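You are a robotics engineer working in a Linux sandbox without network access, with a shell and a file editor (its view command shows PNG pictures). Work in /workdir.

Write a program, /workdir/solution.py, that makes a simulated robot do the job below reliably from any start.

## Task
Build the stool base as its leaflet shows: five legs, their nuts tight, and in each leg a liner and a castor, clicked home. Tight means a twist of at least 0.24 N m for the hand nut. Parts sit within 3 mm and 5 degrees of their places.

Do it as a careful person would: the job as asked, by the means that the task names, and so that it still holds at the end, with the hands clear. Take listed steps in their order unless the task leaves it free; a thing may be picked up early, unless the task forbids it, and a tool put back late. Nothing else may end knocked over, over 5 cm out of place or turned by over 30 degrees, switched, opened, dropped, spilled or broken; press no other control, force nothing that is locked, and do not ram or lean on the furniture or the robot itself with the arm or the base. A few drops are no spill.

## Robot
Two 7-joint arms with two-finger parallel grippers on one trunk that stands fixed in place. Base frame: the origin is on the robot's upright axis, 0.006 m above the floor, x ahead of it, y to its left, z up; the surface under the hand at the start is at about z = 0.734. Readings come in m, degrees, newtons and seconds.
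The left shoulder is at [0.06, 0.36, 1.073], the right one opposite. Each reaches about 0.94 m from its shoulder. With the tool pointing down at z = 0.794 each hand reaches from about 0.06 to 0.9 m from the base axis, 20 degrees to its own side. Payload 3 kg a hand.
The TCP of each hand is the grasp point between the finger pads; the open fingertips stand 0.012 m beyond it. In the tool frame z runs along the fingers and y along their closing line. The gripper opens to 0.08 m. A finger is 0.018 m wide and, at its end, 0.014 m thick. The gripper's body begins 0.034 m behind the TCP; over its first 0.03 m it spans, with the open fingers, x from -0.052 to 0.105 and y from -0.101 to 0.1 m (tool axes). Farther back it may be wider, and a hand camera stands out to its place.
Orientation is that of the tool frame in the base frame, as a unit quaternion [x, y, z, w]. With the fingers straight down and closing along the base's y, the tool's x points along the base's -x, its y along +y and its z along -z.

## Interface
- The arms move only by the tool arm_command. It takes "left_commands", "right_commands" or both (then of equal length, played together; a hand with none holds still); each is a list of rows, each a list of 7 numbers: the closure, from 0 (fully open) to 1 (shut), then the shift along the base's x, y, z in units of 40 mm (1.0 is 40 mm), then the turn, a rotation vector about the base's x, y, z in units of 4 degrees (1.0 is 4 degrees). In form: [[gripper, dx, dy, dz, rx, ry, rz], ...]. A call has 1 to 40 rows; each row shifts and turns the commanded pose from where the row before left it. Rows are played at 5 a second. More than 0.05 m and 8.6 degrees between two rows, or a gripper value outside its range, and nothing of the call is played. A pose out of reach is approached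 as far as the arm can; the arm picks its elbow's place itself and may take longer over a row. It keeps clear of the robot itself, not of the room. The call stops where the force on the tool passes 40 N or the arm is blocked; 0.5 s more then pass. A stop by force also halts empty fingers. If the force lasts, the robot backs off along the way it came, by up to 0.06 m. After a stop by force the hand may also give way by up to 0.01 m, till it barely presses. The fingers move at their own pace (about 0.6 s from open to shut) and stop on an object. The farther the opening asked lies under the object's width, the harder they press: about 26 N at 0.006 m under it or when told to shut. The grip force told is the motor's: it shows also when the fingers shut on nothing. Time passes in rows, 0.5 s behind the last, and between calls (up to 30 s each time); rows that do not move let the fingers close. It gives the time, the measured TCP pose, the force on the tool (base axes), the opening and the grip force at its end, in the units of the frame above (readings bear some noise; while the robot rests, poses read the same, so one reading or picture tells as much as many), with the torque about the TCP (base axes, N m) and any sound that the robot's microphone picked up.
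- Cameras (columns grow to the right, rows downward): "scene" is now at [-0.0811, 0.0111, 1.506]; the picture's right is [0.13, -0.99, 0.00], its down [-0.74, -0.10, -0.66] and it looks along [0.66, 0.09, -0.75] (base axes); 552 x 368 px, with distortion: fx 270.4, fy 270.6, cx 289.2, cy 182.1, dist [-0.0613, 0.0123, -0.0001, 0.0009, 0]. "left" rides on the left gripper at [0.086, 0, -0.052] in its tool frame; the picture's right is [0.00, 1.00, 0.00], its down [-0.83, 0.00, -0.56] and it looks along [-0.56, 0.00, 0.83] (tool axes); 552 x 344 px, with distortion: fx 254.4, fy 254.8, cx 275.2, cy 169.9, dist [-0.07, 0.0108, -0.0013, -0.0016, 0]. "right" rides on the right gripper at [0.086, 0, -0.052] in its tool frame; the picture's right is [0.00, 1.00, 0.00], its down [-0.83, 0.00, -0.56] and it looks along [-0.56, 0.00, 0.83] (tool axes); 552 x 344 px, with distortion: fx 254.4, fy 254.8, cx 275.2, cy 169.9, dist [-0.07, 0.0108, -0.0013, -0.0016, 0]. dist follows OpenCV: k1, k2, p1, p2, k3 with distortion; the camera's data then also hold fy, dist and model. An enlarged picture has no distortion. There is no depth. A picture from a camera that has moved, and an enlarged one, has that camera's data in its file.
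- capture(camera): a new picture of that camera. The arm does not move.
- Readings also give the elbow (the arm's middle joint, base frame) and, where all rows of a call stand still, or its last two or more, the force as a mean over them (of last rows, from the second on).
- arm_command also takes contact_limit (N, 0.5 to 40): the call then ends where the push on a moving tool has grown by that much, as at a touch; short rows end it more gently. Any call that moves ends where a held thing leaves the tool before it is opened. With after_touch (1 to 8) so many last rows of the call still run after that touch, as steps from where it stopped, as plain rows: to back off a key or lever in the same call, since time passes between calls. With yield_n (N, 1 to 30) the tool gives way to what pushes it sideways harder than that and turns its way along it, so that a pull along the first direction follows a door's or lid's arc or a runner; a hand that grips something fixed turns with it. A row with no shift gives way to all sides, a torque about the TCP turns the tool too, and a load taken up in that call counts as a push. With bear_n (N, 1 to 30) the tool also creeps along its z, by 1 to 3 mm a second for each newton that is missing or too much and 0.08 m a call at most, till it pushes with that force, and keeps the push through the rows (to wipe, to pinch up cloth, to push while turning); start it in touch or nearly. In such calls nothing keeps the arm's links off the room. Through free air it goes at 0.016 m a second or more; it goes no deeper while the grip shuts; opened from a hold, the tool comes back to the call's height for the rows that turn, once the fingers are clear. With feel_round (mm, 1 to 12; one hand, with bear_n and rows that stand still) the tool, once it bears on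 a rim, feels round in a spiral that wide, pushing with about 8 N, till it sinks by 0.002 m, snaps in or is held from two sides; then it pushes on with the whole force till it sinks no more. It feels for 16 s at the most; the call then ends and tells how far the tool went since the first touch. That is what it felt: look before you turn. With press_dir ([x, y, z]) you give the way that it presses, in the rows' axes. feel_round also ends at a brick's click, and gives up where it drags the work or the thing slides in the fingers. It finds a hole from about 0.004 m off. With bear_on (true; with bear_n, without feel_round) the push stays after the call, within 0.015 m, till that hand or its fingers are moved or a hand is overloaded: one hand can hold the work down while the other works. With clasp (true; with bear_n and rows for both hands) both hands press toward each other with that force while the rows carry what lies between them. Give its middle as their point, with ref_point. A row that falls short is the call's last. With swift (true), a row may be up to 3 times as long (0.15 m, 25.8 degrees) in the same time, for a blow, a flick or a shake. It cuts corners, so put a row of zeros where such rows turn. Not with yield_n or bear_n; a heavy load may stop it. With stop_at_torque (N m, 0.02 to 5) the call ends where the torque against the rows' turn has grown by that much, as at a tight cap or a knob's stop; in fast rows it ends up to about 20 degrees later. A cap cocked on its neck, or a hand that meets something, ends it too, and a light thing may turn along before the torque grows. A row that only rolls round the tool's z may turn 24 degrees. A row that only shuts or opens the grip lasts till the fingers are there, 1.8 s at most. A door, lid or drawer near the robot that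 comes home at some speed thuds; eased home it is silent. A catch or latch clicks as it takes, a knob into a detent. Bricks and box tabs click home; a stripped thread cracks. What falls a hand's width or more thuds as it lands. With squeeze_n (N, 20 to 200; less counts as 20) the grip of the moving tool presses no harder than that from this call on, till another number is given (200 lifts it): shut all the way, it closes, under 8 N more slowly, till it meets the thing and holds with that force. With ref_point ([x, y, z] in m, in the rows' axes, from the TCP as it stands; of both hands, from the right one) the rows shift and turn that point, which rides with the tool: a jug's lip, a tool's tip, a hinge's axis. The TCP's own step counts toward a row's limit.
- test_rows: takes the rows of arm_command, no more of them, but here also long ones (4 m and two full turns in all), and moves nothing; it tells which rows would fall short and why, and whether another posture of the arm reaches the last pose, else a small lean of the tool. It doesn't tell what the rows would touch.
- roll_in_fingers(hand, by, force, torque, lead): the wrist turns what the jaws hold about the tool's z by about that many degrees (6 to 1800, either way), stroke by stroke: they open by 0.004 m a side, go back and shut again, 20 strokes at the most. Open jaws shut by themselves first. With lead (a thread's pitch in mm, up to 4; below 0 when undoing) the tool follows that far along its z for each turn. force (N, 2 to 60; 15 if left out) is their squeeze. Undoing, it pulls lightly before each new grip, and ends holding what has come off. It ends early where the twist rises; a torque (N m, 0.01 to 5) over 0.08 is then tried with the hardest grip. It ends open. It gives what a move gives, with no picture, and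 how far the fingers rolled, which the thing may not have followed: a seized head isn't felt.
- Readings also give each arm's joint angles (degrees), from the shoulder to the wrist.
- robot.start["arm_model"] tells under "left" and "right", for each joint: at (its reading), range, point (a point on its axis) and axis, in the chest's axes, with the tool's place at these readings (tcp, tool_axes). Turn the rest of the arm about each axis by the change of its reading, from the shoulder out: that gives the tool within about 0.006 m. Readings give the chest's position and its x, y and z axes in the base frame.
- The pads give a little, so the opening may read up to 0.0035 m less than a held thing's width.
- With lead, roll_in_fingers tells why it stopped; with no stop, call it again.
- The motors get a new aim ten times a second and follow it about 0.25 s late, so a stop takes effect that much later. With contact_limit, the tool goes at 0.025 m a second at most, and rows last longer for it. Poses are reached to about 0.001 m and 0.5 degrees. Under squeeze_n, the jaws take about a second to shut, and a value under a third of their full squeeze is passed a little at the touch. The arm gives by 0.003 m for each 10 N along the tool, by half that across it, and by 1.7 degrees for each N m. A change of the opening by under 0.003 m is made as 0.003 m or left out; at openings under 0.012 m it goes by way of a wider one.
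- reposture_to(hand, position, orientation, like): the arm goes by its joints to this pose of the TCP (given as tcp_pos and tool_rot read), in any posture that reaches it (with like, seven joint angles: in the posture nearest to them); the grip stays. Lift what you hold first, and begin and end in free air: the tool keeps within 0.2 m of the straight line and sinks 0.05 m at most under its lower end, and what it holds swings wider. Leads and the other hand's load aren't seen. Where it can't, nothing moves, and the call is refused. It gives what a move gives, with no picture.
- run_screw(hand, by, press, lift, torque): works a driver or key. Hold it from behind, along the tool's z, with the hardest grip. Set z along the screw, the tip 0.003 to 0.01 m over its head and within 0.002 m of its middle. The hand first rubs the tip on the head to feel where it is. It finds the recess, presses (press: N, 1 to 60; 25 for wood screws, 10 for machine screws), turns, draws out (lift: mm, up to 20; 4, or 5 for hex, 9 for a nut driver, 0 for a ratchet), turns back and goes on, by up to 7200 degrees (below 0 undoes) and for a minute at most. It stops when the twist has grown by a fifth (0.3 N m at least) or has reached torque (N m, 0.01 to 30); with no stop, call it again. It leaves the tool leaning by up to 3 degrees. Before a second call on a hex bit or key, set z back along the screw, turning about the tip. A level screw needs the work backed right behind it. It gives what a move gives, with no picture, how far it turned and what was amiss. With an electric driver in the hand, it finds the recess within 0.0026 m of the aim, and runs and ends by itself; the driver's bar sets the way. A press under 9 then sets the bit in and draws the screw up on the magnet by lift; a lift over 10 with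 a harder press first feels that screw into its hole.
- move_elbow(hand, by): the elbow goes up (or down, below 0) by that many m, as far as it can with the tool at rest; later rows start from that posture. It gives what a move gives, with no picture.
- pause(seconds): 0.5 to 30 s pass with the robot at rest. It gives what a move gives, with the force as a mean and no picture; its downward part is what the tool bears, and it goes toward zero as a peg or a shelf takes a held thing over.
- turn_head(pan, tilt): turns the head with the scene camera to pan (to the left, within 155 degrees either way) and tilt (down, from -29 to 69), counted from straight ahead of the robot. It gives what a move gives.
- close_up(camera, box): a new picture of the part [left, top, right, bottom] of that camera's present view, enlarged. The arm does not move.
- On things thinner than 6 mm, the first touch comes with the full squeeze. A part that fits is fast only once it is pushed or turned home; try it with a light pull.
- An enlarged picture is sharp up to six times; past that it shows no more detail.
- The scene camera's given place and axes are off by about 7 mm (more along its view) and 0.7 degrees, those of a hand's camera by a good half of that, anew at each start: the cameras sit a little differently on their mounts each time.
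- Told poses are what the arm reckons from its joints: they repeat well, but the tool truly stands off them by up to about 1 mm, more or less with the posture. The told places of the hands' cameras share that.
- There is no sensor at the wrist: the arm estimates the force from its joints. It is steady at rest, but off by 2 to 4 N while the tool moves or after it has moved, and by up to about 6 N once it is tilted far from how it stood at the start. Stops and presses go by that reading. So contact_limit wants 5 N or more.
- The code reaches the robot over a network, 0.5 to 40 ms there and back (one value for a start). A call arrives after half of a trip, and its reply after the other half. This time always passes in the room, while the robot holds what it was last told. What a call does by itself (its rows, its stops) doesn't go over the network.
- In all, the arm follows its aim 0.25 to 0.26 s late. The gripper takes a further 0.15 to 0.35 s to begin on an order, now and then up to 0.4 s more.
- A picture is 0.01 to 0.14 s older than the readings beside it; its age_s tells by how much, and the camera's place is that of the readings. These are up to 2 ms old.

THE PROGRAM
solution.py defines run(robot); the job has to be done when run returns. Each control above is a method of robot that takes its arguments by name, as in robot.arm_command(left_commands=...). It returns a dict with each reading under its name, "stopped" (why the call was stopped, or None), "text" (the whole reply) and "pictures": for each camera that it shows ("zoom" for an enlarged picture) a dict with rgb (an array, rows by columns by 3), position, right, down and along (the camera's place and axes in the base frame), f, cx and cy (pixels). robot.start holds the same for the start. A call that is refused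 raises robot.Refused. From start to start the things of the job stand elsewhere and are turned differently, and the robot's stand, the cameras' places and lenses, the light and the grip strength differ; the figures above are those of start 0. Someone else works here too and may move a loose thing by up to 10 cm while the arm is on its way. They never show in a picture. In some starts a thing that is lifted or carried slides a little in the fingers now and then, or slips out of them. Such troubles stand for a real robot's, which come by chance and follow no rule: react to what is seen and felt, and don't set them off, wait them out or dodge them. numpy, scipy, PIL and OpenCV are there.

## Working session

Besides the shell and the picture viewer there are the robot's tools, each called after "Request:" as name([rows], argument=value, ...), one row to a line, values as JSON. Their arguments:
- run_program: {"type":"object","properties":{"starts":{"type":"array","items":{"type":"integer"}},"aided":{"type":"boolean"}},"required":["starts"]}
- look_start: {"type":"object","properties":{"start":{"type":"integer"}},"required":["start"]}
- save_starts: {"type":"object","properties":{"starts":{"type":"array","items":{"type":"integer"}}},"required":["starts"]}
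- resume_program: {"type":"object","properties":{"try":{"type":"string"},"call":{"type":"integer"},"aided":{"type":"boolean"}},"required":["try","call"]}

Start 0 reads:
t: 0.0
left_tcp_pos: [0.499, 0.271, 1.0503]
left_tool_rot: [-0.002, 1.0, 0.0, -0.002]
left_ft_force: [0.0, 0.0, 0.0]
left_moment: [0.0, 0.0, 0.0]
left_opening: 0.0799
left_grip_force: 0.1
left_joint angles: [5.3, -15.6, 6.0, 138.9, 2.0, 56.9, 10.1]
left_elbow: [0.0529, 0.3519, 1.3991]
right_tcp_pos: [0.6132, -0.2319, 1.0488]
right_tool_rot: [0.0, 1.0, 0.0, 0.0]
right_ft_force: [0.0, 0.0, 0.0]
right_moment: [0.0, 0.0, 0.0]
right_opening: 0.0799
right_grip_force: 0.1
right_joint angles: [8.5, 4.7, 4.6, 116.1, -0.4, 59.2, 13.3]
right_elbow: [0.1662, -0.3371, 1.381]
chest position: [-0.0, 0.0, 1.0731]
chest axes: [[1.0, 0.0004, 0.0], [-0.0004, 1.0, 0.0], [0.0, 0.0, 1.0]]
head pan, tilt: [7.6, 48.6]
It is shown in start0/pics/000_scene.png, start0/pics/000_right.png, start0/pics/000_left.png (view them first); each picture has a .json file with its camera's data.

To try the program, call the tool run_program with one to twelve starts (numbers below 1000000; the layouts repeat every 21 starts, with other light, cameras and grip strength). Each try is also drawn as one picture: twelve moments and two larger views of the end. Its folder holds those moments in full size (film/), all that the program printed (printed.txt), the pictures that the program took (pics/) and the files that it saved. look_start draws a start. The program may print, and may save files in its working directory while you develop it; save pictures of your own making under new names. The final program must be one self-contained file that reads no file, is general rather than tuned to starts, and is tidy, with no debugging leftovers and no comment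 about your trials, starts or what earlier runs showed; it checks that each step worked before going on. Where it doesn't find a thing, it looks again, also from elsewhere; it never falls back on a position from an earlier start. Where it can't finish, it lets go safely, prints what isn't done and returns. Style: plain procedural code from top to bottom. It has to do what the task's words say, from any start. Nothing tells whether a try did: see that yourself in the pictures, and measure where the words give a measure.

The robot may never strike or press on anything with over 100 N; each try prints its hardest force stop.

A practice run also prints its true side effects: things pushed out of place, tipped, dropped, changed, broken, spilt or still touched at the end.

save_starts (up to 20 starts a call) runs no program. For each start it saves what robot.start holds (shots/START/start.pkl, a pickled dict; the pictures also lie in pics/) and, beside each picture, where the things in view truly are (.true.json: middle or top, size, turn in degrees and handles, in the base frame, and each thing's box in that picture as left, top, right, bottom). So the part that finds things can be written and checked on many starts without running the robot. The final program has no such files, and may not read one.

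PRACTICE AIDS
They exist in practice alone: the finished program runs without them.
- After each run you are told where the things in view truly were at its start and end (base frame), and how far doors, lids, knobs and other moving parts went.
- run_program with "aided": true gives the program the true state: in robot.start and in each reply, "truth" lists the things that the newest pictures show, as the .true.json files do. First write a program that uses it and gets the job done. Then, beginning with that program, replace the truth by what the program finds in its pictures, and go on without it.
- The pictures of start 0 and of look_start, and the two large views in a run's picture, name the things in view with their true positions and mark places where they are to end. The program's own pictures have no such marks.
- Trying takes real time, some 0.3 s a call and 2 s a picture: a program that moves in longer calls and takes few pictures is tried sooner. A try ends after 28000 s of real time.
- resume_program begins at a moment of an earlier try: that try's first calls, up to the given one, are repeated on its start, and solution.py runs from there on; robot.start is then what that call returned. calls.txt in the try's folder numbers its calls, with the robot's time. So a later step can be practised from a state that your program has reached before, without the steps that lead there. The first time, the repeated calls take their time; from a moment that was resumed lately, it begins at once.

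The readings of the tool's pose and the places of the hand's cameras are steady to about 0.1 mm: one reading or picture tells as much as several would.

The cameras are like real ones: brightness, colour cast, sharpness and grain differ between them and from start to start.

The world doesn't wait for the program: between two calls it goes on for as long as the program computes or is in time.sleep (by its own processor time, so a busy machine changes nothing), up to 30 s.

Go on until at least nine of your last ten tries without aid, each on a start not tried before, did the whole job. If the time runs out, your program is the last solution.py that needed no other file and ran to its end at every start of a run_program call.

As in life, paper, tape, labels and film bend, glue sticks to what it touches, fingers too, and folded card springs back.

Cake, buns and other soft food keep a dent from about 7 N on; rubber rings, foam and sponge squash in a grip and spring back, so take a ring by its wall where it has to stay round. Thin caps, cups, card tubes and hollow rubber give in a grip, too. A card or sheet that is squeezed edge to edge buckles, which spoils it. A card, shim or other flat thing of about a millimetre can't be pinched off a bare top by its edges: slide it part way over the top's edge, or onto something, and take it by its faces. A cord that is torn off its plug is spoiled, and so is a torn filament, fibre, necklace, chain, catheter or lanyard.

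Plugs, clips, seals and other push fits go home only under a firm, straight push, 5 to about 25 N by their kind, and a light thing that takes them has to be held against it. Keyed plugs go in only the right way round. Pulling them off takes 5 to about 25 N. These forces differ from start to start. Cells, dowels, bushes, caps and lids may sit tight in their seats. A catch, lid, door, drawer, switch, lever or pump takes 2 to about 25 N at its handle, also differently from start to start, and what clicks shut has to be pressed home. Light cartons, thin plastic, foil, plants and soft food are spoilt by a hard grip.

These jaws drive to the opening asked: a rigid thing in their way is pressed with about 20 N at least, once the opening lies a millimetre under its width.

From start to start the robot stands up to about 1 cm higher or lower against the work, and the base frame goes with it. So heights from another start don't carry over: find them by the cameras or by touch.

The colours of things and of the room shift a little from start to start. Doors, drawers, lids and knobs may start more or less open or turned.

```bash
cd /workdir; ls -laR . | head -50; cat start0/pics/*.json; nproc; python3 -c "import cv2,scipy,numpy,sys;print(cv2.__version__,scipy.__version__,numpy.__version__,sys.version)"
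```

```text
.:
total 16
drwxr-xr-x  4 agent agent 4096 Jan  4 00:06 .
drwxr-xr-x 22 root  root  4096 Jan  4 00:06 ..
drwxr-xr-x  2 agent agent 4096 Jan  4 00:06 pics
drwxr-xr-x  3 agent agent 4096 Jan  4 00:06 start0

./pics:
total 8
drwxr-xr-x 2 agent agent 4096 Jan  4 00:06 .
drwxr-xr-x 4 agent agent 4096 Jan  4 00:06 ..

./start0:
total 12
drwxr-xr-x 3 agent agent 4096 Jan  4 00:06 .
drwxr-xr-x 4 agent agent 4096 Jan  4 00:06 ..
drwxr-xr-x 2 agent agent 4096 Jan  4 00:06 pics

./start0/pics:
total 840
drwxr-xr-x 2 agent agent   4096 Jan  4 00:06 .
drwxr-xr-x 3 agent agent   4096 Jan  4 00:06 ..
-rw-r--r-- 1 agent agent    271 Jan  1  1970 000_left.json
-rw-r--r-- 1 agent agent 246051 Jan  1  1970 000_left.png
-rw-r--r-- 1 agent agent    274 Jan  1  1970 000_right.json
-rw-r--r-- 1 agent agent 275320 Jan  1  1970 000_right.png
-rw-r--r-- 1 agent agent    277 Jan  1  1970 000_scene.json
-rw-r--r-- 1 agent agent 309037 Jan  1  1970 000_scene.png
{"position": [0.4122, 0.2695, 1.102], "right": [-0.0042, 1.0, -0.0003], "down": [0.8284, 0.0037, 0.5602], "along": [0.5602, 0.0022, -0.8284], "f": 254.4, "cx": 275.2, "cy": 169.9, "fy": 254.8, "dist": [-0.07, 0.0108, -0.0013, -0.0016, 0], "model": "radial", "age_s": 0.1}{"position": [0.5263, -0.2339, 1.1008], "right": [-0.0021, 1.0, -0.0001], "down": [0.8263, 0.0018, 0.5633], "along": [0.5633, 0.0011, -0.8263], "f": 254.4, "cx": 275.2, "cy": 169.9, "fy": 254.8, "dist": [-0.07, 0.0108, -0.0013, -0.0016, 0], "model": "radial", "age_s": 0.09}{"position": [-0.0811, 0.0111, 1.506], "right": [0.1332, -0.9911, 0.0], "down": [-0.7433, -0.0999, -0.6615], "along": [0.6556, 0.0881, -0.7499], "f": 270.4, "cx": 289.2, "cy": 182.1, "fy": 270.6, "dist": [-0.0613, 0.0123, -0.0001, 0.0009, 0], "model": "radial", "age_s": 0.115}2
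4.12.0 1.16.1 2.3.5 3.13.15 (main, Aug  5 2026, 12:25:43) [GCC 15.3.0]
```

View /workdir/start0/pics/000_scene.png

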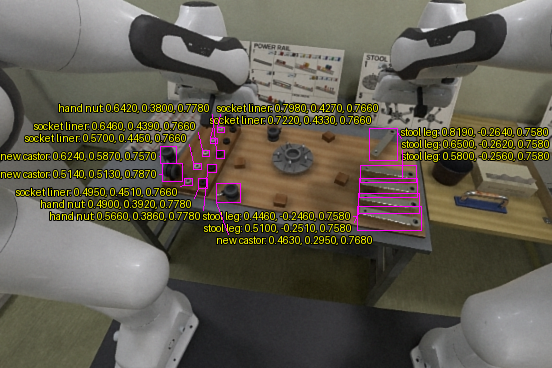

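View /workdir/start0/pics/000_right.png

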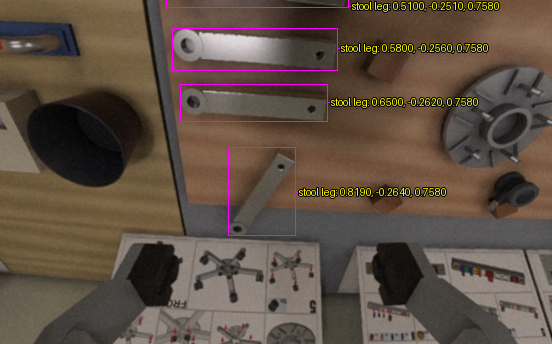

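View /workdir/start0/pics/000_left.png

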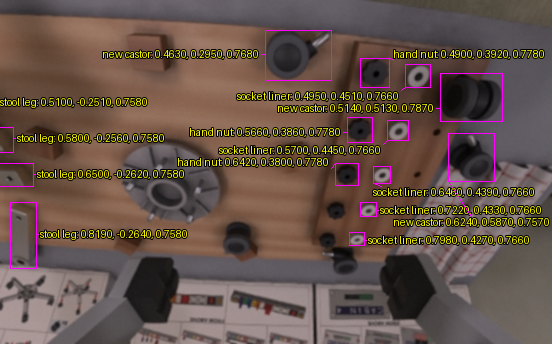

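Request:
save_starts(starts=[0,1,2,3,4,5,6,7,8,9,10,11,12,13,14,15,16,17,18,19])

```text
shots/0: start.pkl, pics/000_scene.true.json, pics/000_right.true.json, pics/000_left.true.json
shots/1: start.pkl, pics/000_scene.true.json, pics/000_right.true.json, pics/000_left.true.json
shots/2: start.pkl, pics/000_scene.true.json, pics/000_right.true.json, pics/000_left.true.json
shots/3: start.pkl, pics/000_scene.true.json, pics/000_right.true.json, pics/000_left.true.json
shots/4: start.pkl, pics/000_scene.true.json, pics/000_right.true.json, pics/000_left.true.json
shots/5: start.pkl, pics/000_scene.true.json, pics/000_right.true.json, pics/000_left.true.json
shots/6: start.pkl, pics/000_scene.true.json, pics/000_right.true.json, pics/000_left.true.json
shots/7: start.pkl, pics/000_scene.true.json, pics/000_right.true.json, pics/000_left.true.json
shots/8: start.pkl, pics/000_scene.true.json, pics/000_right.true.json, pics/000_left.true.json
shots/9: start.pkl, pics/000_scene.true.json, pics/000_right.true.json, pics/000_left.true.json
shots/10: start.pkl, pics/000_scene.true.json, pics/000_right.true.json, pics/000_left.true.json
shots/11: start.pkl, pics/000_scene.true.json, pics/000_right.true.json, pics/000_left.true.json
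shots/12: start.pkl, pics/000_scene.true.json, pics/000_right.true.json, pics/000_left.true.json
shots/13: start.pkl, pics/000_scene.true.json, pics/000_right.true.json, pics/000_left.true.json
shots/14: start.pkl, pics/000_scene.true.json, pics/000_right.true.json, pics/000_left.true.json
shots/15: start.pkl, pics/000_scene.true.json, pics/000_right.true.json, pics/000_left.true.json
shots/16: start.pkl, pics/000_scene.true.json, pics/000_right.true.json, pics/000_left.true.json
shots/17: start.pkl, pics/000_scene.true.json, pics/000_right.true.json, pics/000_left.true.json
shots/18: start.pkl, pics/000_scene.true.json, pics/000_right.true.json, pics/000_left.true.json
shots/19: start.pkl, pics/000_scene.true.json, pics/000_right.true.json, pics/000_left.true.json
```

Request:
look_start(start=1)

```text
t: 0.0
left_tcp_pos: [0.486, 0.164, 1.1189]
left_tool_rot: [0.0, 1.0, 0.001, 0.0]
left_ft_force: [0.0, 0.0, 0.0]
left_moment: [0.0, 0.0, 0.0]
left_opening: 0.0799
left_grip_force: 0.0
left_joint angles: [15.4, -15.6, 8.6, 128.3, 2.4, 67.2, 22.7]
left_elbow: [0.05, 0.3498, 1.3991]
right_tcp_pos: [0.5757, -0.2874, 1.0943]
right_tool_rot: [0.0, 1.0, 0.0, 0.0]
right_ft_force: [0.0, 0.0, 0.0]
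right_moment: [0.0, 0.0, 0.0]
right_opening: 0.0799
right_grip_force: 0.1
right_joint angles: [5.5, -5.6, 2.5, 121.6, 0.3, 64.0, 7.8]
right_elbow: [0.1109, -0.3521, 1.3959]
chest position: [0.0001, -0.0, 1.0729]
chest axes: [[1.0, 0.0002, 0.0], [-0.0002, 1.0, 0.0], [0.0, 0.0, 1.0]]
head pan, tilt: [2.0, 44.9]
pictures: runs/002_start1/pics/000_scene.png, runs/002_start1/pics/000_right.png, runs/002_start1/pics/000_left.png
```

```bash
cd /workdir; ls shots/0 shots/0/pics; cat shots/0/pics/000_scene.true.json; echo; cat shots/0/pics/000_left.true.json; echo; python3 -c "
import pickle
d=pickle.load(open('shots/0/start.pkl','rb'))
for k,v in d.items():
    if k=='pictures':
        for c,p in v.items(): print(c,{a:(b if a!='rgb' else b.shape) for a,b in p.items()})
    else: print(k,':',v)
"
```

```text
shots/0:
pics
start.pkl

shots/0/pics:
000_left.json
000_left.png
000_left.true.json
000_right.json
000_right.png
000_right.true.json
000_scene.json
000_scene.png
000_scene.true.json
{"time_s": 0.0, "things": [{"name": "stool leg", "centre": [0.446, -0.246, 0.758], "size": [0.197, 0.036, 0.024], "yaw": -98.0, "tilt": 0, "foot_top_z": [0.746, 0.77], "box": [357, 206, 421, 230]}, {"name": "socket liner", "centre": [0.495, 0.451, 0.766], "size": [0.026, 0.026, 0.024], "yaw": -94.0, "tilt": 0, "foot_top_z": [0.754, 0.778], "box": [184, 178, 192, 185]}, {"name": "stool leg", "centre": [0.51, -0.251, 0.758], "size": [0.197, 0.036, 0.024], "yaw": -94.0, "tilt": 0, "foot_top_z": [0.746, 0.77], "box": [358, 193, 419, 213]}, {"name": "socket liner", "centre": [0.57, 0.445, 0.766], "size": [0.026, 0.026, 0.024], "yaw": -94.0, "tilt": 0, "foot_top_z": [0.754, 0.778], "box": [193, 163, 201, 169]}, {"name": "stool leg", "centre": [0.58, -0.256, 0.758], "size": [0.197, 0.036, 0.024], "yaw":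 -94.0, "tilt": 0, "foot_top_z": [0.746, 0.77], "box": [359, 178, 417, 197]}, {"name": "socket liner", "centre": [0.646, 0.439, 0.766], "size": [0.026, 0.026, 0.024], "yaw": -94.0, "tilt": 0, "foot_top_z": [0.754, 0.778], "box": [202, 150, 209, 156]}, {"name": "stool leg", "centre": [0.65, -0.262, 0.758], "size": [0.197, 0.036, 0.024], "yaw": -94.0, "tilt": 0, "foot_top_z": [0.746, 0.77], "box": [360, 165, 416, 182]}, {"name": "socket liner", "centre": [0.722, 0.433, 0.766], "size": [0.026, 0.026, 0.024], "yaw": -94.0, "tilt": 0, "foot_top_z": [0.754, 0.778], "box": [210, 138, 217, 143]}, {"name": "stool leg", "centre": [0.819, -0.264, 0.758], "size": [0.197, 0.036, 0.024], "yaw": -30.0, "tilt": 0, "foot_top_z": [0.746, 0.77], "box": [369, 128, 397, 160]}, {"name": "socket liner", "centre": [0.798, 0.427, 0.766], "size": [0.026, 0.026, 0.024], "yaw": -94.0, "tilt": 0, "foot_top_z": [0.754, 0.778], "box": [217, 127, 224, 132]}, {"name": "hand nut", "centre": [0.49, 0.392, 0.778], "size": [0.032, 0.03, 0.017], "yaw": -94.0, "tilt": 0, "foot_top_z": [0.77, 0.787], "box": [198, 178, 207, 188]}, {"name": "new castor", "centre": [0.514, 0.513, 0.787], "size": [0.045, 0.05, 0.077], "yaw": -94.0, "tilt": 3, "foot_top_z": [0.747, 0.827], "box": [162, 163, 182, 181]}, {"name": "hand nut", "centre": [0.566, 0.386, 0.778], "size": [0.032, 0.03, 0.017], "yaw": -94.0, "tilt": 0, "foot_top_z": [0.77, 0.787], "box": [207, 164, 216, 172]}, {"name": "new castor", "centre": [0.463, 0.295, 0.768], "size": [0.045, 0.05, 0.077], "yaw": 98.0, "tilt": 90, "foot_top_z": [0.746, 0.791], "box": [216, 183, 240, 202]}, {"name": "hand nut", "centre": [0.642, 0.38, 0.778], "size": [0.032, 0.03, 0.017], "yaw": -94.0, "tilt": 0, "foot_top_z": [0.77, 0.787], "box": [216, 150, 224, 158]}, {"name": "new castor",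 "centre": [0.624, 0.587, 0.757], "size": [0.045, 0.05, 0.077], "yaw": 174.0, "tilt": 88, "foot_top_z": [0.732, 0.781], "box": [160, 146, 176, 163]}]}
{"time_s": 0.0, "things": [{"name": "stool leg", "centre": [0.446, -0.246, 0.758], "size": [0.197, 0.036, 0.024], "yaw": -98.0, "tilt": 0, "foot_top_z": [0.746, 0.77]}, {"name": "socket liner", "centre": [0.495, 0.451, 0.766], "size": [0.026, 0.026, 0.024], "yaw": -94.0, "tilt": 0, "foot_top_z": [0.754, 0.778], "box": [405, 64, 430, 87]}, {"name": "stool leg", "centre": [0.51, -0.251, 0.758], "size": [0.197, 0.036, 0.024], "yaw": -94.0, "tilt": 0, "foot_top_z": [0.746, 0.77], "box": [-15, 93, -9, 107]}, {"name": "socket liner", "centre": [0.57, 0.445, 0.766], "size": [0.026, 0.026, 0.024], "yaw": -94.0, "tilt": 0, "foot_top_z": [0.754, 0.778], "box": [387, 120, 408, 140]}, {"name": "stool leg", "centre": [0.58, -0.256, 0.758], "size": [0.197, 0.036, 0.024], "yaw": -94.0, "tilt": 0, "foot_top_z": [0.746, 0.77], "box": [-16, 127, 13, 152]}, {"name": "socket liner", "centre": [0.646, 0.439, 0.766], "size": [0.026, 0.026, 0.024], "yaw": -94.0, "tilt": 0, "foot_top_z": [0.754, 0.778], "box": [373, 166, 390, 183]}, {"name": "stool leg", "centre": [0.65, -0.262, 0.758], "size": [0.197, 0.036, 0.024], "yaw": -94.0, "tilt": 0, "foot_top_z": [0.746, 0.77], "box": [-16, 163, 33, 186]}, {"name": "socket liner", "centre": [0.722, 0.433, 0.766], "size": [0.026, 0.026, 0.024], "yaw": -94.0, "tilt": 0, "foot_top_z": [0.754, 0.778], "box": [360, 202, 376, 216]}, {"name": "stool leg", "centre": [0.819, -0.264, 0.758], "size": [0.197, 0.036, 0.024], "yaw": -30.0, "tilt": 0, "foot_top_z": [0.746, 0.77], "box": [10, 202, 36, 268]}, {"name": "socket liner", "centre": [0.798, 0.427, 0.766], "size": [0.026, 0.026, 0.024], "yaw": -94.0, "tilt": 0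, "foot_top_z": [0.754, 0.778], "box": [349, 232, 364, 245]}, {"name": "hand nut", "centre": [0.49, 0.392, 0.778], "size": [0.032, 0.03, 0.017], "yaw": -94.0, "tilt": 0, "foot_top_z": [0.77, 0.787], "box": [360, 58, 389, 87]}, {"name": "new castor", "centre": [0.514, 0.513, 0.787], "size": [0.045, 0.05, 0.077], "yaw": -94.0, "tilt": 3, "foot_top_z": [0.747, 0.827], "box": [440, 73, 502, 121]}, {"name": "hand nut", "centre": [0.566, 0.386, 0.778], "size": [0.032, 0.03, 0.017], "yaw": -94.0, "tilt": 0, "foot_top_z": [0.77, 0.787], "box": [347, 117, 372, 142]}, {"name": "new castor", "centre": [0.463, 0.295, 0.768], "size": [0.045, 0.05, 0.077], "yaw": 98.0, "tilt": 90, "foot_top_z": [0.746, 0.791], "box": [265, 30, 331, 80]}, {"name": "hand nut", "centre": [0.642, 0.38, 0.778], "size": [0.032, 0.03, 0.017], "yaw": -94.0, "tilt": 0, "foot_top_z": [0.77, 0.787], "box": [335, 163, 358, 185]}, {"name": "new castor", "centre": [0.624, 0.587, 0.757], "size": [0.045, 0.05, 0.077], "yaw": 174.0, "tilt": 88, "foot_top_z": [0.732, 0.781], "box": [448, 133, 494, 181]}]}
stopped : None
text : t: 0.0
left_tcp_pos: [0.499, 0.271, 1.0503]
left_tool_rot: [-0.002, 1.0, 0.0, -0.002]
left_ft_force: [0.0, 0.0, 0.0]
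left_moment: [0.0, 0.0, 0.0]
left_opening: 0.0799
left_grip_force: 0.1
left_joint angles: [5.3, -15.6, 6.0, 138.9, 2.0, 56.9, 10.1]
left_elbow: [0.0529, 0.3519, 1.3991]
right_tcp_pos: [0.6132, -0.2319, 1.0488]
right_tool_rot: [0.0, 1.0, 0.0, 0.0]
right_ft_force: [0.0, 0.0, 0.0]
right_moment: [0.0, 0.0, 0.0]
right_opening: 0.0799
right_grip_force: 0.1
right_joint angles: [8.5, 4.7, 4.6, 116.1, -0.4, 59.2, 13.3]
right_elbow: [0.1662, -0.3371, 1.381]
chest position: [-0.0, 0.0, 1.0731]
chest axes: [[1.0, 0.0004, 0.0], [-0.0004, 1.0, 0.0], [0.0, 0.0, 1.0]]
head pan, tilt: [7.6, 48.6]
t : 0.0
left_tcp_pos : [0.499, 0.271, 1.0503]
left_tool_rot : [-0.002, 1.0, 0.0, -0.002]
left_ft_force : [0.0, 0.0, 0.0]
left_moment : [0.0, 0.0, 0.0]
left_opening : 0.0799
left_grip_force : 0.1
left_joint angles : [5.3, -15.6, 6.0, 138.9, 2.0, 56.9, 10.1]
left_elbow : [0.0529, 0.3519, 1.3991]
right_tcp_pos : [0.6132, -0.2319, 1.0488]
right_tool_rot : [0.0, 1.0, 0.0, 0.0]
right_ft_force : [0.0, 0.0, 0.0]
right_moment : [0.0, 0.0, 0.0]
right_opening : 0.0799
right_grip_force : 0.1
right_joint angles : [8.5, 4.7, 4.6, 116.1, -0.4, 59.2, 13.3]
right_elbow : [0.1662, -0.3371, 1.381]
chest position : [-0.0, 0.0, 1.0731]
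chest axes : [[1.0, 0.0004, 0.0], [-0.0004, 1.0, 0.0], [0.0, 0.0, 1.0]]
head pan, tilt : [7.6, 48.6]
scene {'position': array([-0.0811,  0.0111,  1.506 ]), 'right': array([ 0.1332, -0.9911,  0.    ]), 'down': array([-0.7433, -0.0999, -0.6615]), 'along': array([ 0.6556,  0.0881, -0.7499]), 'f': 270.4, 'cx': 289.2, 'cy': 182.1, 'fy': 270.6, 'dist': array([-0.0613,  0.0123, -0.0001,  0.0009,  0.    ]), 'model': 'radial', 'age_s': 0.115, 'rgb': (368, 552, 3)}
right {'position': array([ 0.5263, -0.2339,  1.1008]), 'right': array([-2.1e-03,  1.0e+00, -1.0e-04]), 'down': array([0.8263, 0.0018, 0.5633]), 'along': array([ 0.5633,  0.0011, -0.8263]), 'f': 254.4, 'cx': 275.2, 'cy': 169.9, 'fy': 254.8, 'dist': array([-0.07  ,  0.0108, -0.0013, -0.0016,  0.    ]), 'model': 'radial', 'age_s': 0.09, 'rgb': (344, 552, 3)}
left {'position': array([0.4122, 0.2695, 1.102 ]), 'right': array([-4.2e-03,  1.0e+00, -3.0e-04]), 'down': array([0.8284, 0.0037, 0.5602]), 'along': array([ 0.5602,  0.0022, -0.8284]), 'f': 254.4, 'cx': 275.2, 'cy': 169.9, 'fy': 254.8, 'dist': array([-0.07  ,  0.0108, -0.0013, -0.0016,  0.    ]), 'model': 'radial', 'age_s': 0.1, 'rgb': (344, 552, 3)}
arm_model : {'left': {'at': [5.26, -15.63, 5.98, 138.87, 2.02, 56.89, 10.05], 'range': [[-164.0, 164.0], [-99.0, 99.0], [-164.0, 164.0], [6.0, 174.0], [-164.0, 164.0], [-33.0, 179.0], [-209.0, 119.0]], 'point': [[0.06, 0.36, 0.0], [0.06, 0.36, 0.0], [-0.0248, 0.3678, 0.3043], [0.0531, 0.352, 0.3264], [0.4133, 0.2859, 0.1845], [0.4133, 0.2859, 0.1845], [0.4996, 0.2707, 0.0772]], 'axis': [[0.0, 0.0, -1.0], [0.0917, 0.9958, 0.0], [0.2682, -0.0247, -0.963], [0.1911, 0.9812, 0.0281], [-0.8231, 0.1446, 0.5491], [0.1721, 0.9851, -0.0014], [0.0037, 0.0007, 1.0]], 'slides': [False, False, False, False, False, False, False], 'tcp':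 [0.4993, 0.2706, -0.0228], 'tool_axes': [[-1.0, -0.0024, 0.0037], [-0.0024, 1.0, -0.0007], [-0.0037, -0.0007, -1.0]]}, 'right': {'at': [8.51, 4.67, 4.59, 116.13, -0.44, 59.21, 13.3], 'range': [[-164.0, 164.0], [-99.0, 99.0], [-164.0, 164.0], [6.0, 174.0], [-164.0, 164.0], [-33.0, 179.0], [-209.0, 119.0]], 'point': [[0.06, -0.36, 0.0], [0.06, -0.36, 0.0], [0.0855, -0.3562, 0.315], [0.1655, -0.3375, 0.3083], [0.5278, -0.2525, 0.1826], [0.5278, -0.2525, 0.1826], [0.6134, -0.2323, 0.0756]], 'axis': [[0.0, 0.0, 1.0], [-0.148, 0.989, 0.0], [0.0805, 0.0121, 0.9967], [-0.2264, 0.974, 0.0065], [0.836, 0.1977, -0.5118], [-0.2302, 0.9732, -0.0001], [0.0001, 0.0, -1.0]], 'slides': [False, False, False, False, False, False, False], 'tcp': [0.6135, -0.2323, -0.0244], 'tool_axes': [[-1.0, -0.0002, -0.0001], [-0.0002, 1.0, 0.0], [0.0001, 0.0, -1.0]]}}
```

View /workdir/runs/002_start1/pics/000_scene.png

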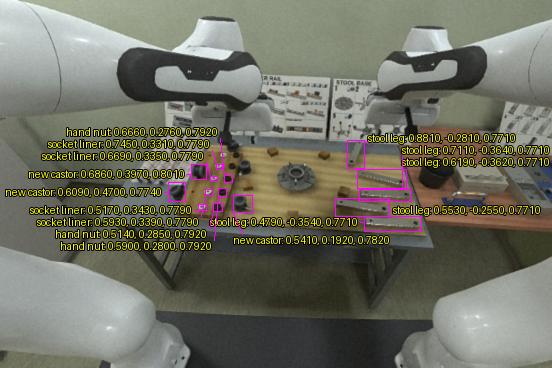

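Request:
save_starts(starts=[20,21,22,23,24,25,26,27,28,29,30,31,32,33,34,35,36,37,38,39])

```text
shots/20: start.pkl, pics/000_scene.true.json, pics/000_right.true.json, pics/000_left.true.json
shots/21: start.pkl, pics/000_scene.true.json, pics/000_right.true.json, pics/000_left.true.json
shots/22: start.pkl, pics/000_scene.true.json, pics/000_right.true.json, pics/000_left.true.json
shots/23: start.pkl, pics/000_scene.true.json, pics/000_right.true.json, pics/000_left.true.json
shots/24: start.pkl, pics/000_scene.true.json, pics/000_right.true.json, pics/000_left.true.json
shots/25: start.pkl, pics/000_scene.true.json, pics/000_right.true.json, pics/000_left.true.json
shots/26: start.pkl, pics/000_scene.true.json, pics/000_right.true.json, pics/000_left.true.json
shots/27: start.pkl, pics/000_scene.true.json, pics/000_right.true.json, pics/000_left.true.json
shots/28: start.pkl, pics/000_scene.true.json, pics/000_right.true.json, pics/000_left.true.json
shots/29: start.pkl, pics/000_scene.true.json, pics/000_right.true.json, pics/000_left.true.json
shots/30: start.pkl, pics/000_scene.true.json, pics/000_right.true.json, pics/000_left.true.json
shots/31: start.pkl, pics/000_scene.true.json, pics/000_right.true.json, pics/000_left.true.json
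shots/32: start.pkl, pics/000_scene.true.json, pics/000_right.true.json, pics/000_left.true.json
shots/33: start.pkl, pics/000_scene.true.json, pics/000_right.true.json, pics/000_left.true.json
shots/34: start.pkl, pics/000_scene.true.json, pics/000_right.true.json, pics/000_left.true.json
shots/35: start.pkl, pics/000_scene.true.json, pics/000_right.true.json, pics/000_left.true.json
shots/36: start.pkl, pics/000_scene.true.json, pics/000_right.true.json, pics/000_left.true.json
shots/37: start.pkl, pics/000_scene.true.json, pics/000_right.true.json, pics/000_left.true.json
shots/38: start.pkl, pics/000_scene.true.json, pics/000_right.true.json, pics/000_left.true.json
shots/39: start.pkl, pics/000_scene.true.json, pics/000_right.true.json, pics/000_left.true.json
```

```bash
cd /workdir; cat > solution.py <<'E'
import numpy as np, json
from PIL import Image
def run(robot):
    s=robot.start
    print(json.dumps(s.get('truth')))
    l=np.array(s['left_tcp_pos']); r=np.array(s['right_tcp_pos'])
    dl=(np.array([0.35,0.62,1.1])-l)/0.04/12; dr=(np.array([0.35,-0.62,1.1])-r)/0.04/12
    o=robot.arm_command(left_commands=[[0,*dl,0,0,0]]*12,right_commands=[[0,*dr,0,0,0]]*12)
    print(o['text'], o.keys(), o['pictures'].keys())
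    o=robot.capture(camera='scene')
    print(o['text']); print(o.get('truth'))
    for box in ([350,45,470,135],[240,35,350,115],[150,110,300,210],[240,120,350,200],[340,120,440,240],[355,50,415,90],[405,50,465,90],[355,85,415,125],[405,85,465,125]):
        o=robot.close_up(camera='scene',box=box)
        print(o['text'],{k:(v if k!='rgb' else v.shape) for k,v in o['pictures']['zoom'].items()})
        print(o.get('truth'))
E
python3 - <<'E'
from PIL import Image
ims=[Image.open(f'/workdir/shots/{i}/pics/000_scene.png').crop((100,20,500,280)) for i in range(21)]
W=Image.new('RGB',(400*4,260*6))
for i,m in enumerate(ims): W.paste(m,(400*(i%4),260*(i//4)))
W.save('/workdir/pics/all.png')
E
```

```text
(no output)
```

Request:
run_program(starts=[0], aided=true)

```text
start 0: the program ran to its end; ended at 4 s after 11 calls; force stops 0; side effects: none; picture: runs/004_start0/film.png
truly, at the start (base frame, m): stool leg middle [0.446, -0.246, 0.758], turned -98.0 degrees; socket liner middle [0.495, 0.451, 0.766], turned -94.0 degrees; stool leg middle [0.51, -0.251, 0.758], turned -94.0 degrees; socket liner middle [0.57, 0.445, 0.766], turned -94.0 degrees; stool leg middle [0.58, -0.256, 0.758], turned -94.0 degrees; socket liner middle [0.646, 0.439, 0.766], turned -94.0 degrees; stool leg middle [0.65, -0.262, 0.758], turned -94.0 degrees; socket liner middle [0.722, 0.433, 0.766], turned -94.0 degrees; stool leg middle [0.819, -0.264, 0.758], turned -30.0 degrees; socket liner middle [0.798, 0.427, 0.766], turned -94.0 degrees; hand nut middle [0.49, 0.392, 0.778], turned -94.0 degrees; new castor middle [0.514, 0.513, 0.787], turned -94.0 degrees; hand nut middle [0.566, 0.386, 0.778], turned -94.0 degrees; new castor middle [0.463,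 0.295, 0.768], turned 98.0 degrees; hand nut middle [0.642, 0.38, 0.778], turned -94.0 degrees; new castor middle [0.624, 0.587, 0.757], turned 174.0 degrees
truly, at the end (base frame, m): stool leg middle [0.446, -0.246, 0.758], turned -98.0 degrees; socket liner middle [0.495, 0.451, 0.766], turned -94.0 degrees; stool leg middle [0.51, -0.251, 0.758], turned -94.0 degrees; socket liner middle [0.57, 0.445, 0.766], turned -94.0 degrees; stool leg middle [0.58, -0.256, 0.758], turned -94.0 degrees; socket liner middle [0.646, 0.439, 0.766], turned -94.0 degrees; stool leg middle [0.65, -0.262, 0.758], turned -94.0 degrees; socket liner middle [0.722, 0.433, 0.766], turned -94.0 degrees; stool leg middle [0.819, -0.264, 0.758], turned -30.0 degrees; socket liner middle [0.798, 0.427, 0.766], turned -94.0 degrees; hand nut middle [0.49, 0.392, 0.778], turned -94.0 degrees; new castor middle [0.514, 0.513, 0.787], turned -94.0 degrees; hand nut middle [0.566, 0.386, 0.778], turned -94.0 degrees; new castor middle [0.463, 0.295, 0.768], turned 98.0 degrees; hand nut middle [0.642, 0.38, 0.778], turned -94.0 degrees; new castor middle [0.624, 0.587, 0.757], turned 174.0 degrees
,  1.506 ]), 'right': array([ 0.1328, -0.9911,  0.    ]), 'down': array([-0.7433, -0.0996, -0.6615]), 'along': array([ 0.6556,  0.0878, -0.7499]), 'f': 2334.8, 'cx': -1012.5, 'cy': 867.5, 'age_s': 0.099, 'rgb': (372, 552, 3)}
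[{'name': 'stool leg', 'centre': [0.446, -0.246, 0.758], 'size': [0.197, 0.036, 0.024], 'yaw': -98.0, 'tilt': 0, 'foot_top_z': [0.746, 0.77]}, {'name': 'socket liner', 'centre': [0.495, 0.451, 0.766], 'size': [0.026, 0.026, 0.024], 'yaw': -94.0, 'tilt': 0, 'foot_top_z': [0.754, 0.778]}, {'name': 'stool leg', 'centre': [0.51, -0.251, 0.758], 'size': [0.197, 0.036, 0.024], 'yaw': -94.0, 'tilt': 0, 'foot_top_z': [0.746, 0.77]}, {'name': 'socket liner', 'centre': [0.57, 0.445, 0.766], 'size': [0.026, 0.026, 0.024], 'yaw': -94.0, 'tilt': 0, 'foot_top_z': [0.754, 0.778]}, {'name': 'stool leg', 'centre': [0.58, -0.256, 0.758], 'size': [0.197, 0.036, 0.024], 'yaw': -94.0, 'tilt': 0, 'foot_top_z': [0.746, 0.77]}, {'name': 'socket liner', 'centre': [0.646, 0.439, 0.766], 'size': [0.026, 0.026, 0.024], 'yaw': -94.0, 'tilt': 0, 'foot_top_z': [0.754, 0.778]}, {'name': 'stool leg', 'centre': [0.65, -0.262, 0.758], 'size': [0.197, 0.036, 0.024], 'yaw': -94.0, 'tilt': 0, 'foot_top_z': [0.746, 0.77]}, {'name': 'socket liner', 'centre': [0.722, 0.433, 0.766], 'size': [0.026, 0.026, 0.024], 'yaw': -94.0, 'tilt': 0, 'foot_top_z': [0.754, 0.778]}, {'name': 'stool leg', 'centre': [0.819, -0.264, 0.758], 'size': [0.197, 0.036, 0.024], 'yaw': -30.0, 'tilt': 0, 'foot_top_z': [0.746, 0.77]}, {'name': 'socket liner', 'centre': [0.798, 0.427, 0.766], 'size': [0.026, 0.026, 0.024], 'yaw': -94.0, 'tilt': 0, 'foot_top_z': [0.754, 0.778]}, {'name': 'hand nut', 'centre': [0.49, 0.392, 0.778], 'size': [0.032, 0.03, 0.017], 'yaw': -94.0, 'tilt': 0, 'foot_top_z': [0.77, 0.787]}, {'name': 'new castor', 'centre': [0.514, 0.513, 0.787], 'size': [0.045, 0.05, 0.077], 'yaw': -94.0, 'tilt': 3, 'foot_top_z': [0.747, 0.827]}, {'name': 'hand nut', 'centre': [0.566, 0.386, 0.778], 'size': [0.032, 0.03, 0.017], 'yaw':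 -94.0, 'tilt': 0, 'foot_top_z': [0.77, 0.787]}, {'name': 'new castor', 'centre': [0.463, 0.295, 0.768], 'size': [0.045, 0.05, 0.077], 'yaw': 98.0, 'tilt': 90, 'foot_top_z': [0.746, 0.791]}, {'name': 'hand nut', 'centre': [0.642, 0.38, 0.778], 'size': [0.032, 0.03, 0.017], 'yaw': -94.0, 'tilt': 0, 'foot_top_z': [0.77, 0.787]}, {'name': 'new castor', 'centre': [0.624, 0.587, 0.757], 'size': [0.045, 0.05, 0.077], 'yaw': 174.0, 'tilt': 88, 'foot_top_z': [0.732, 0.781]}]
```

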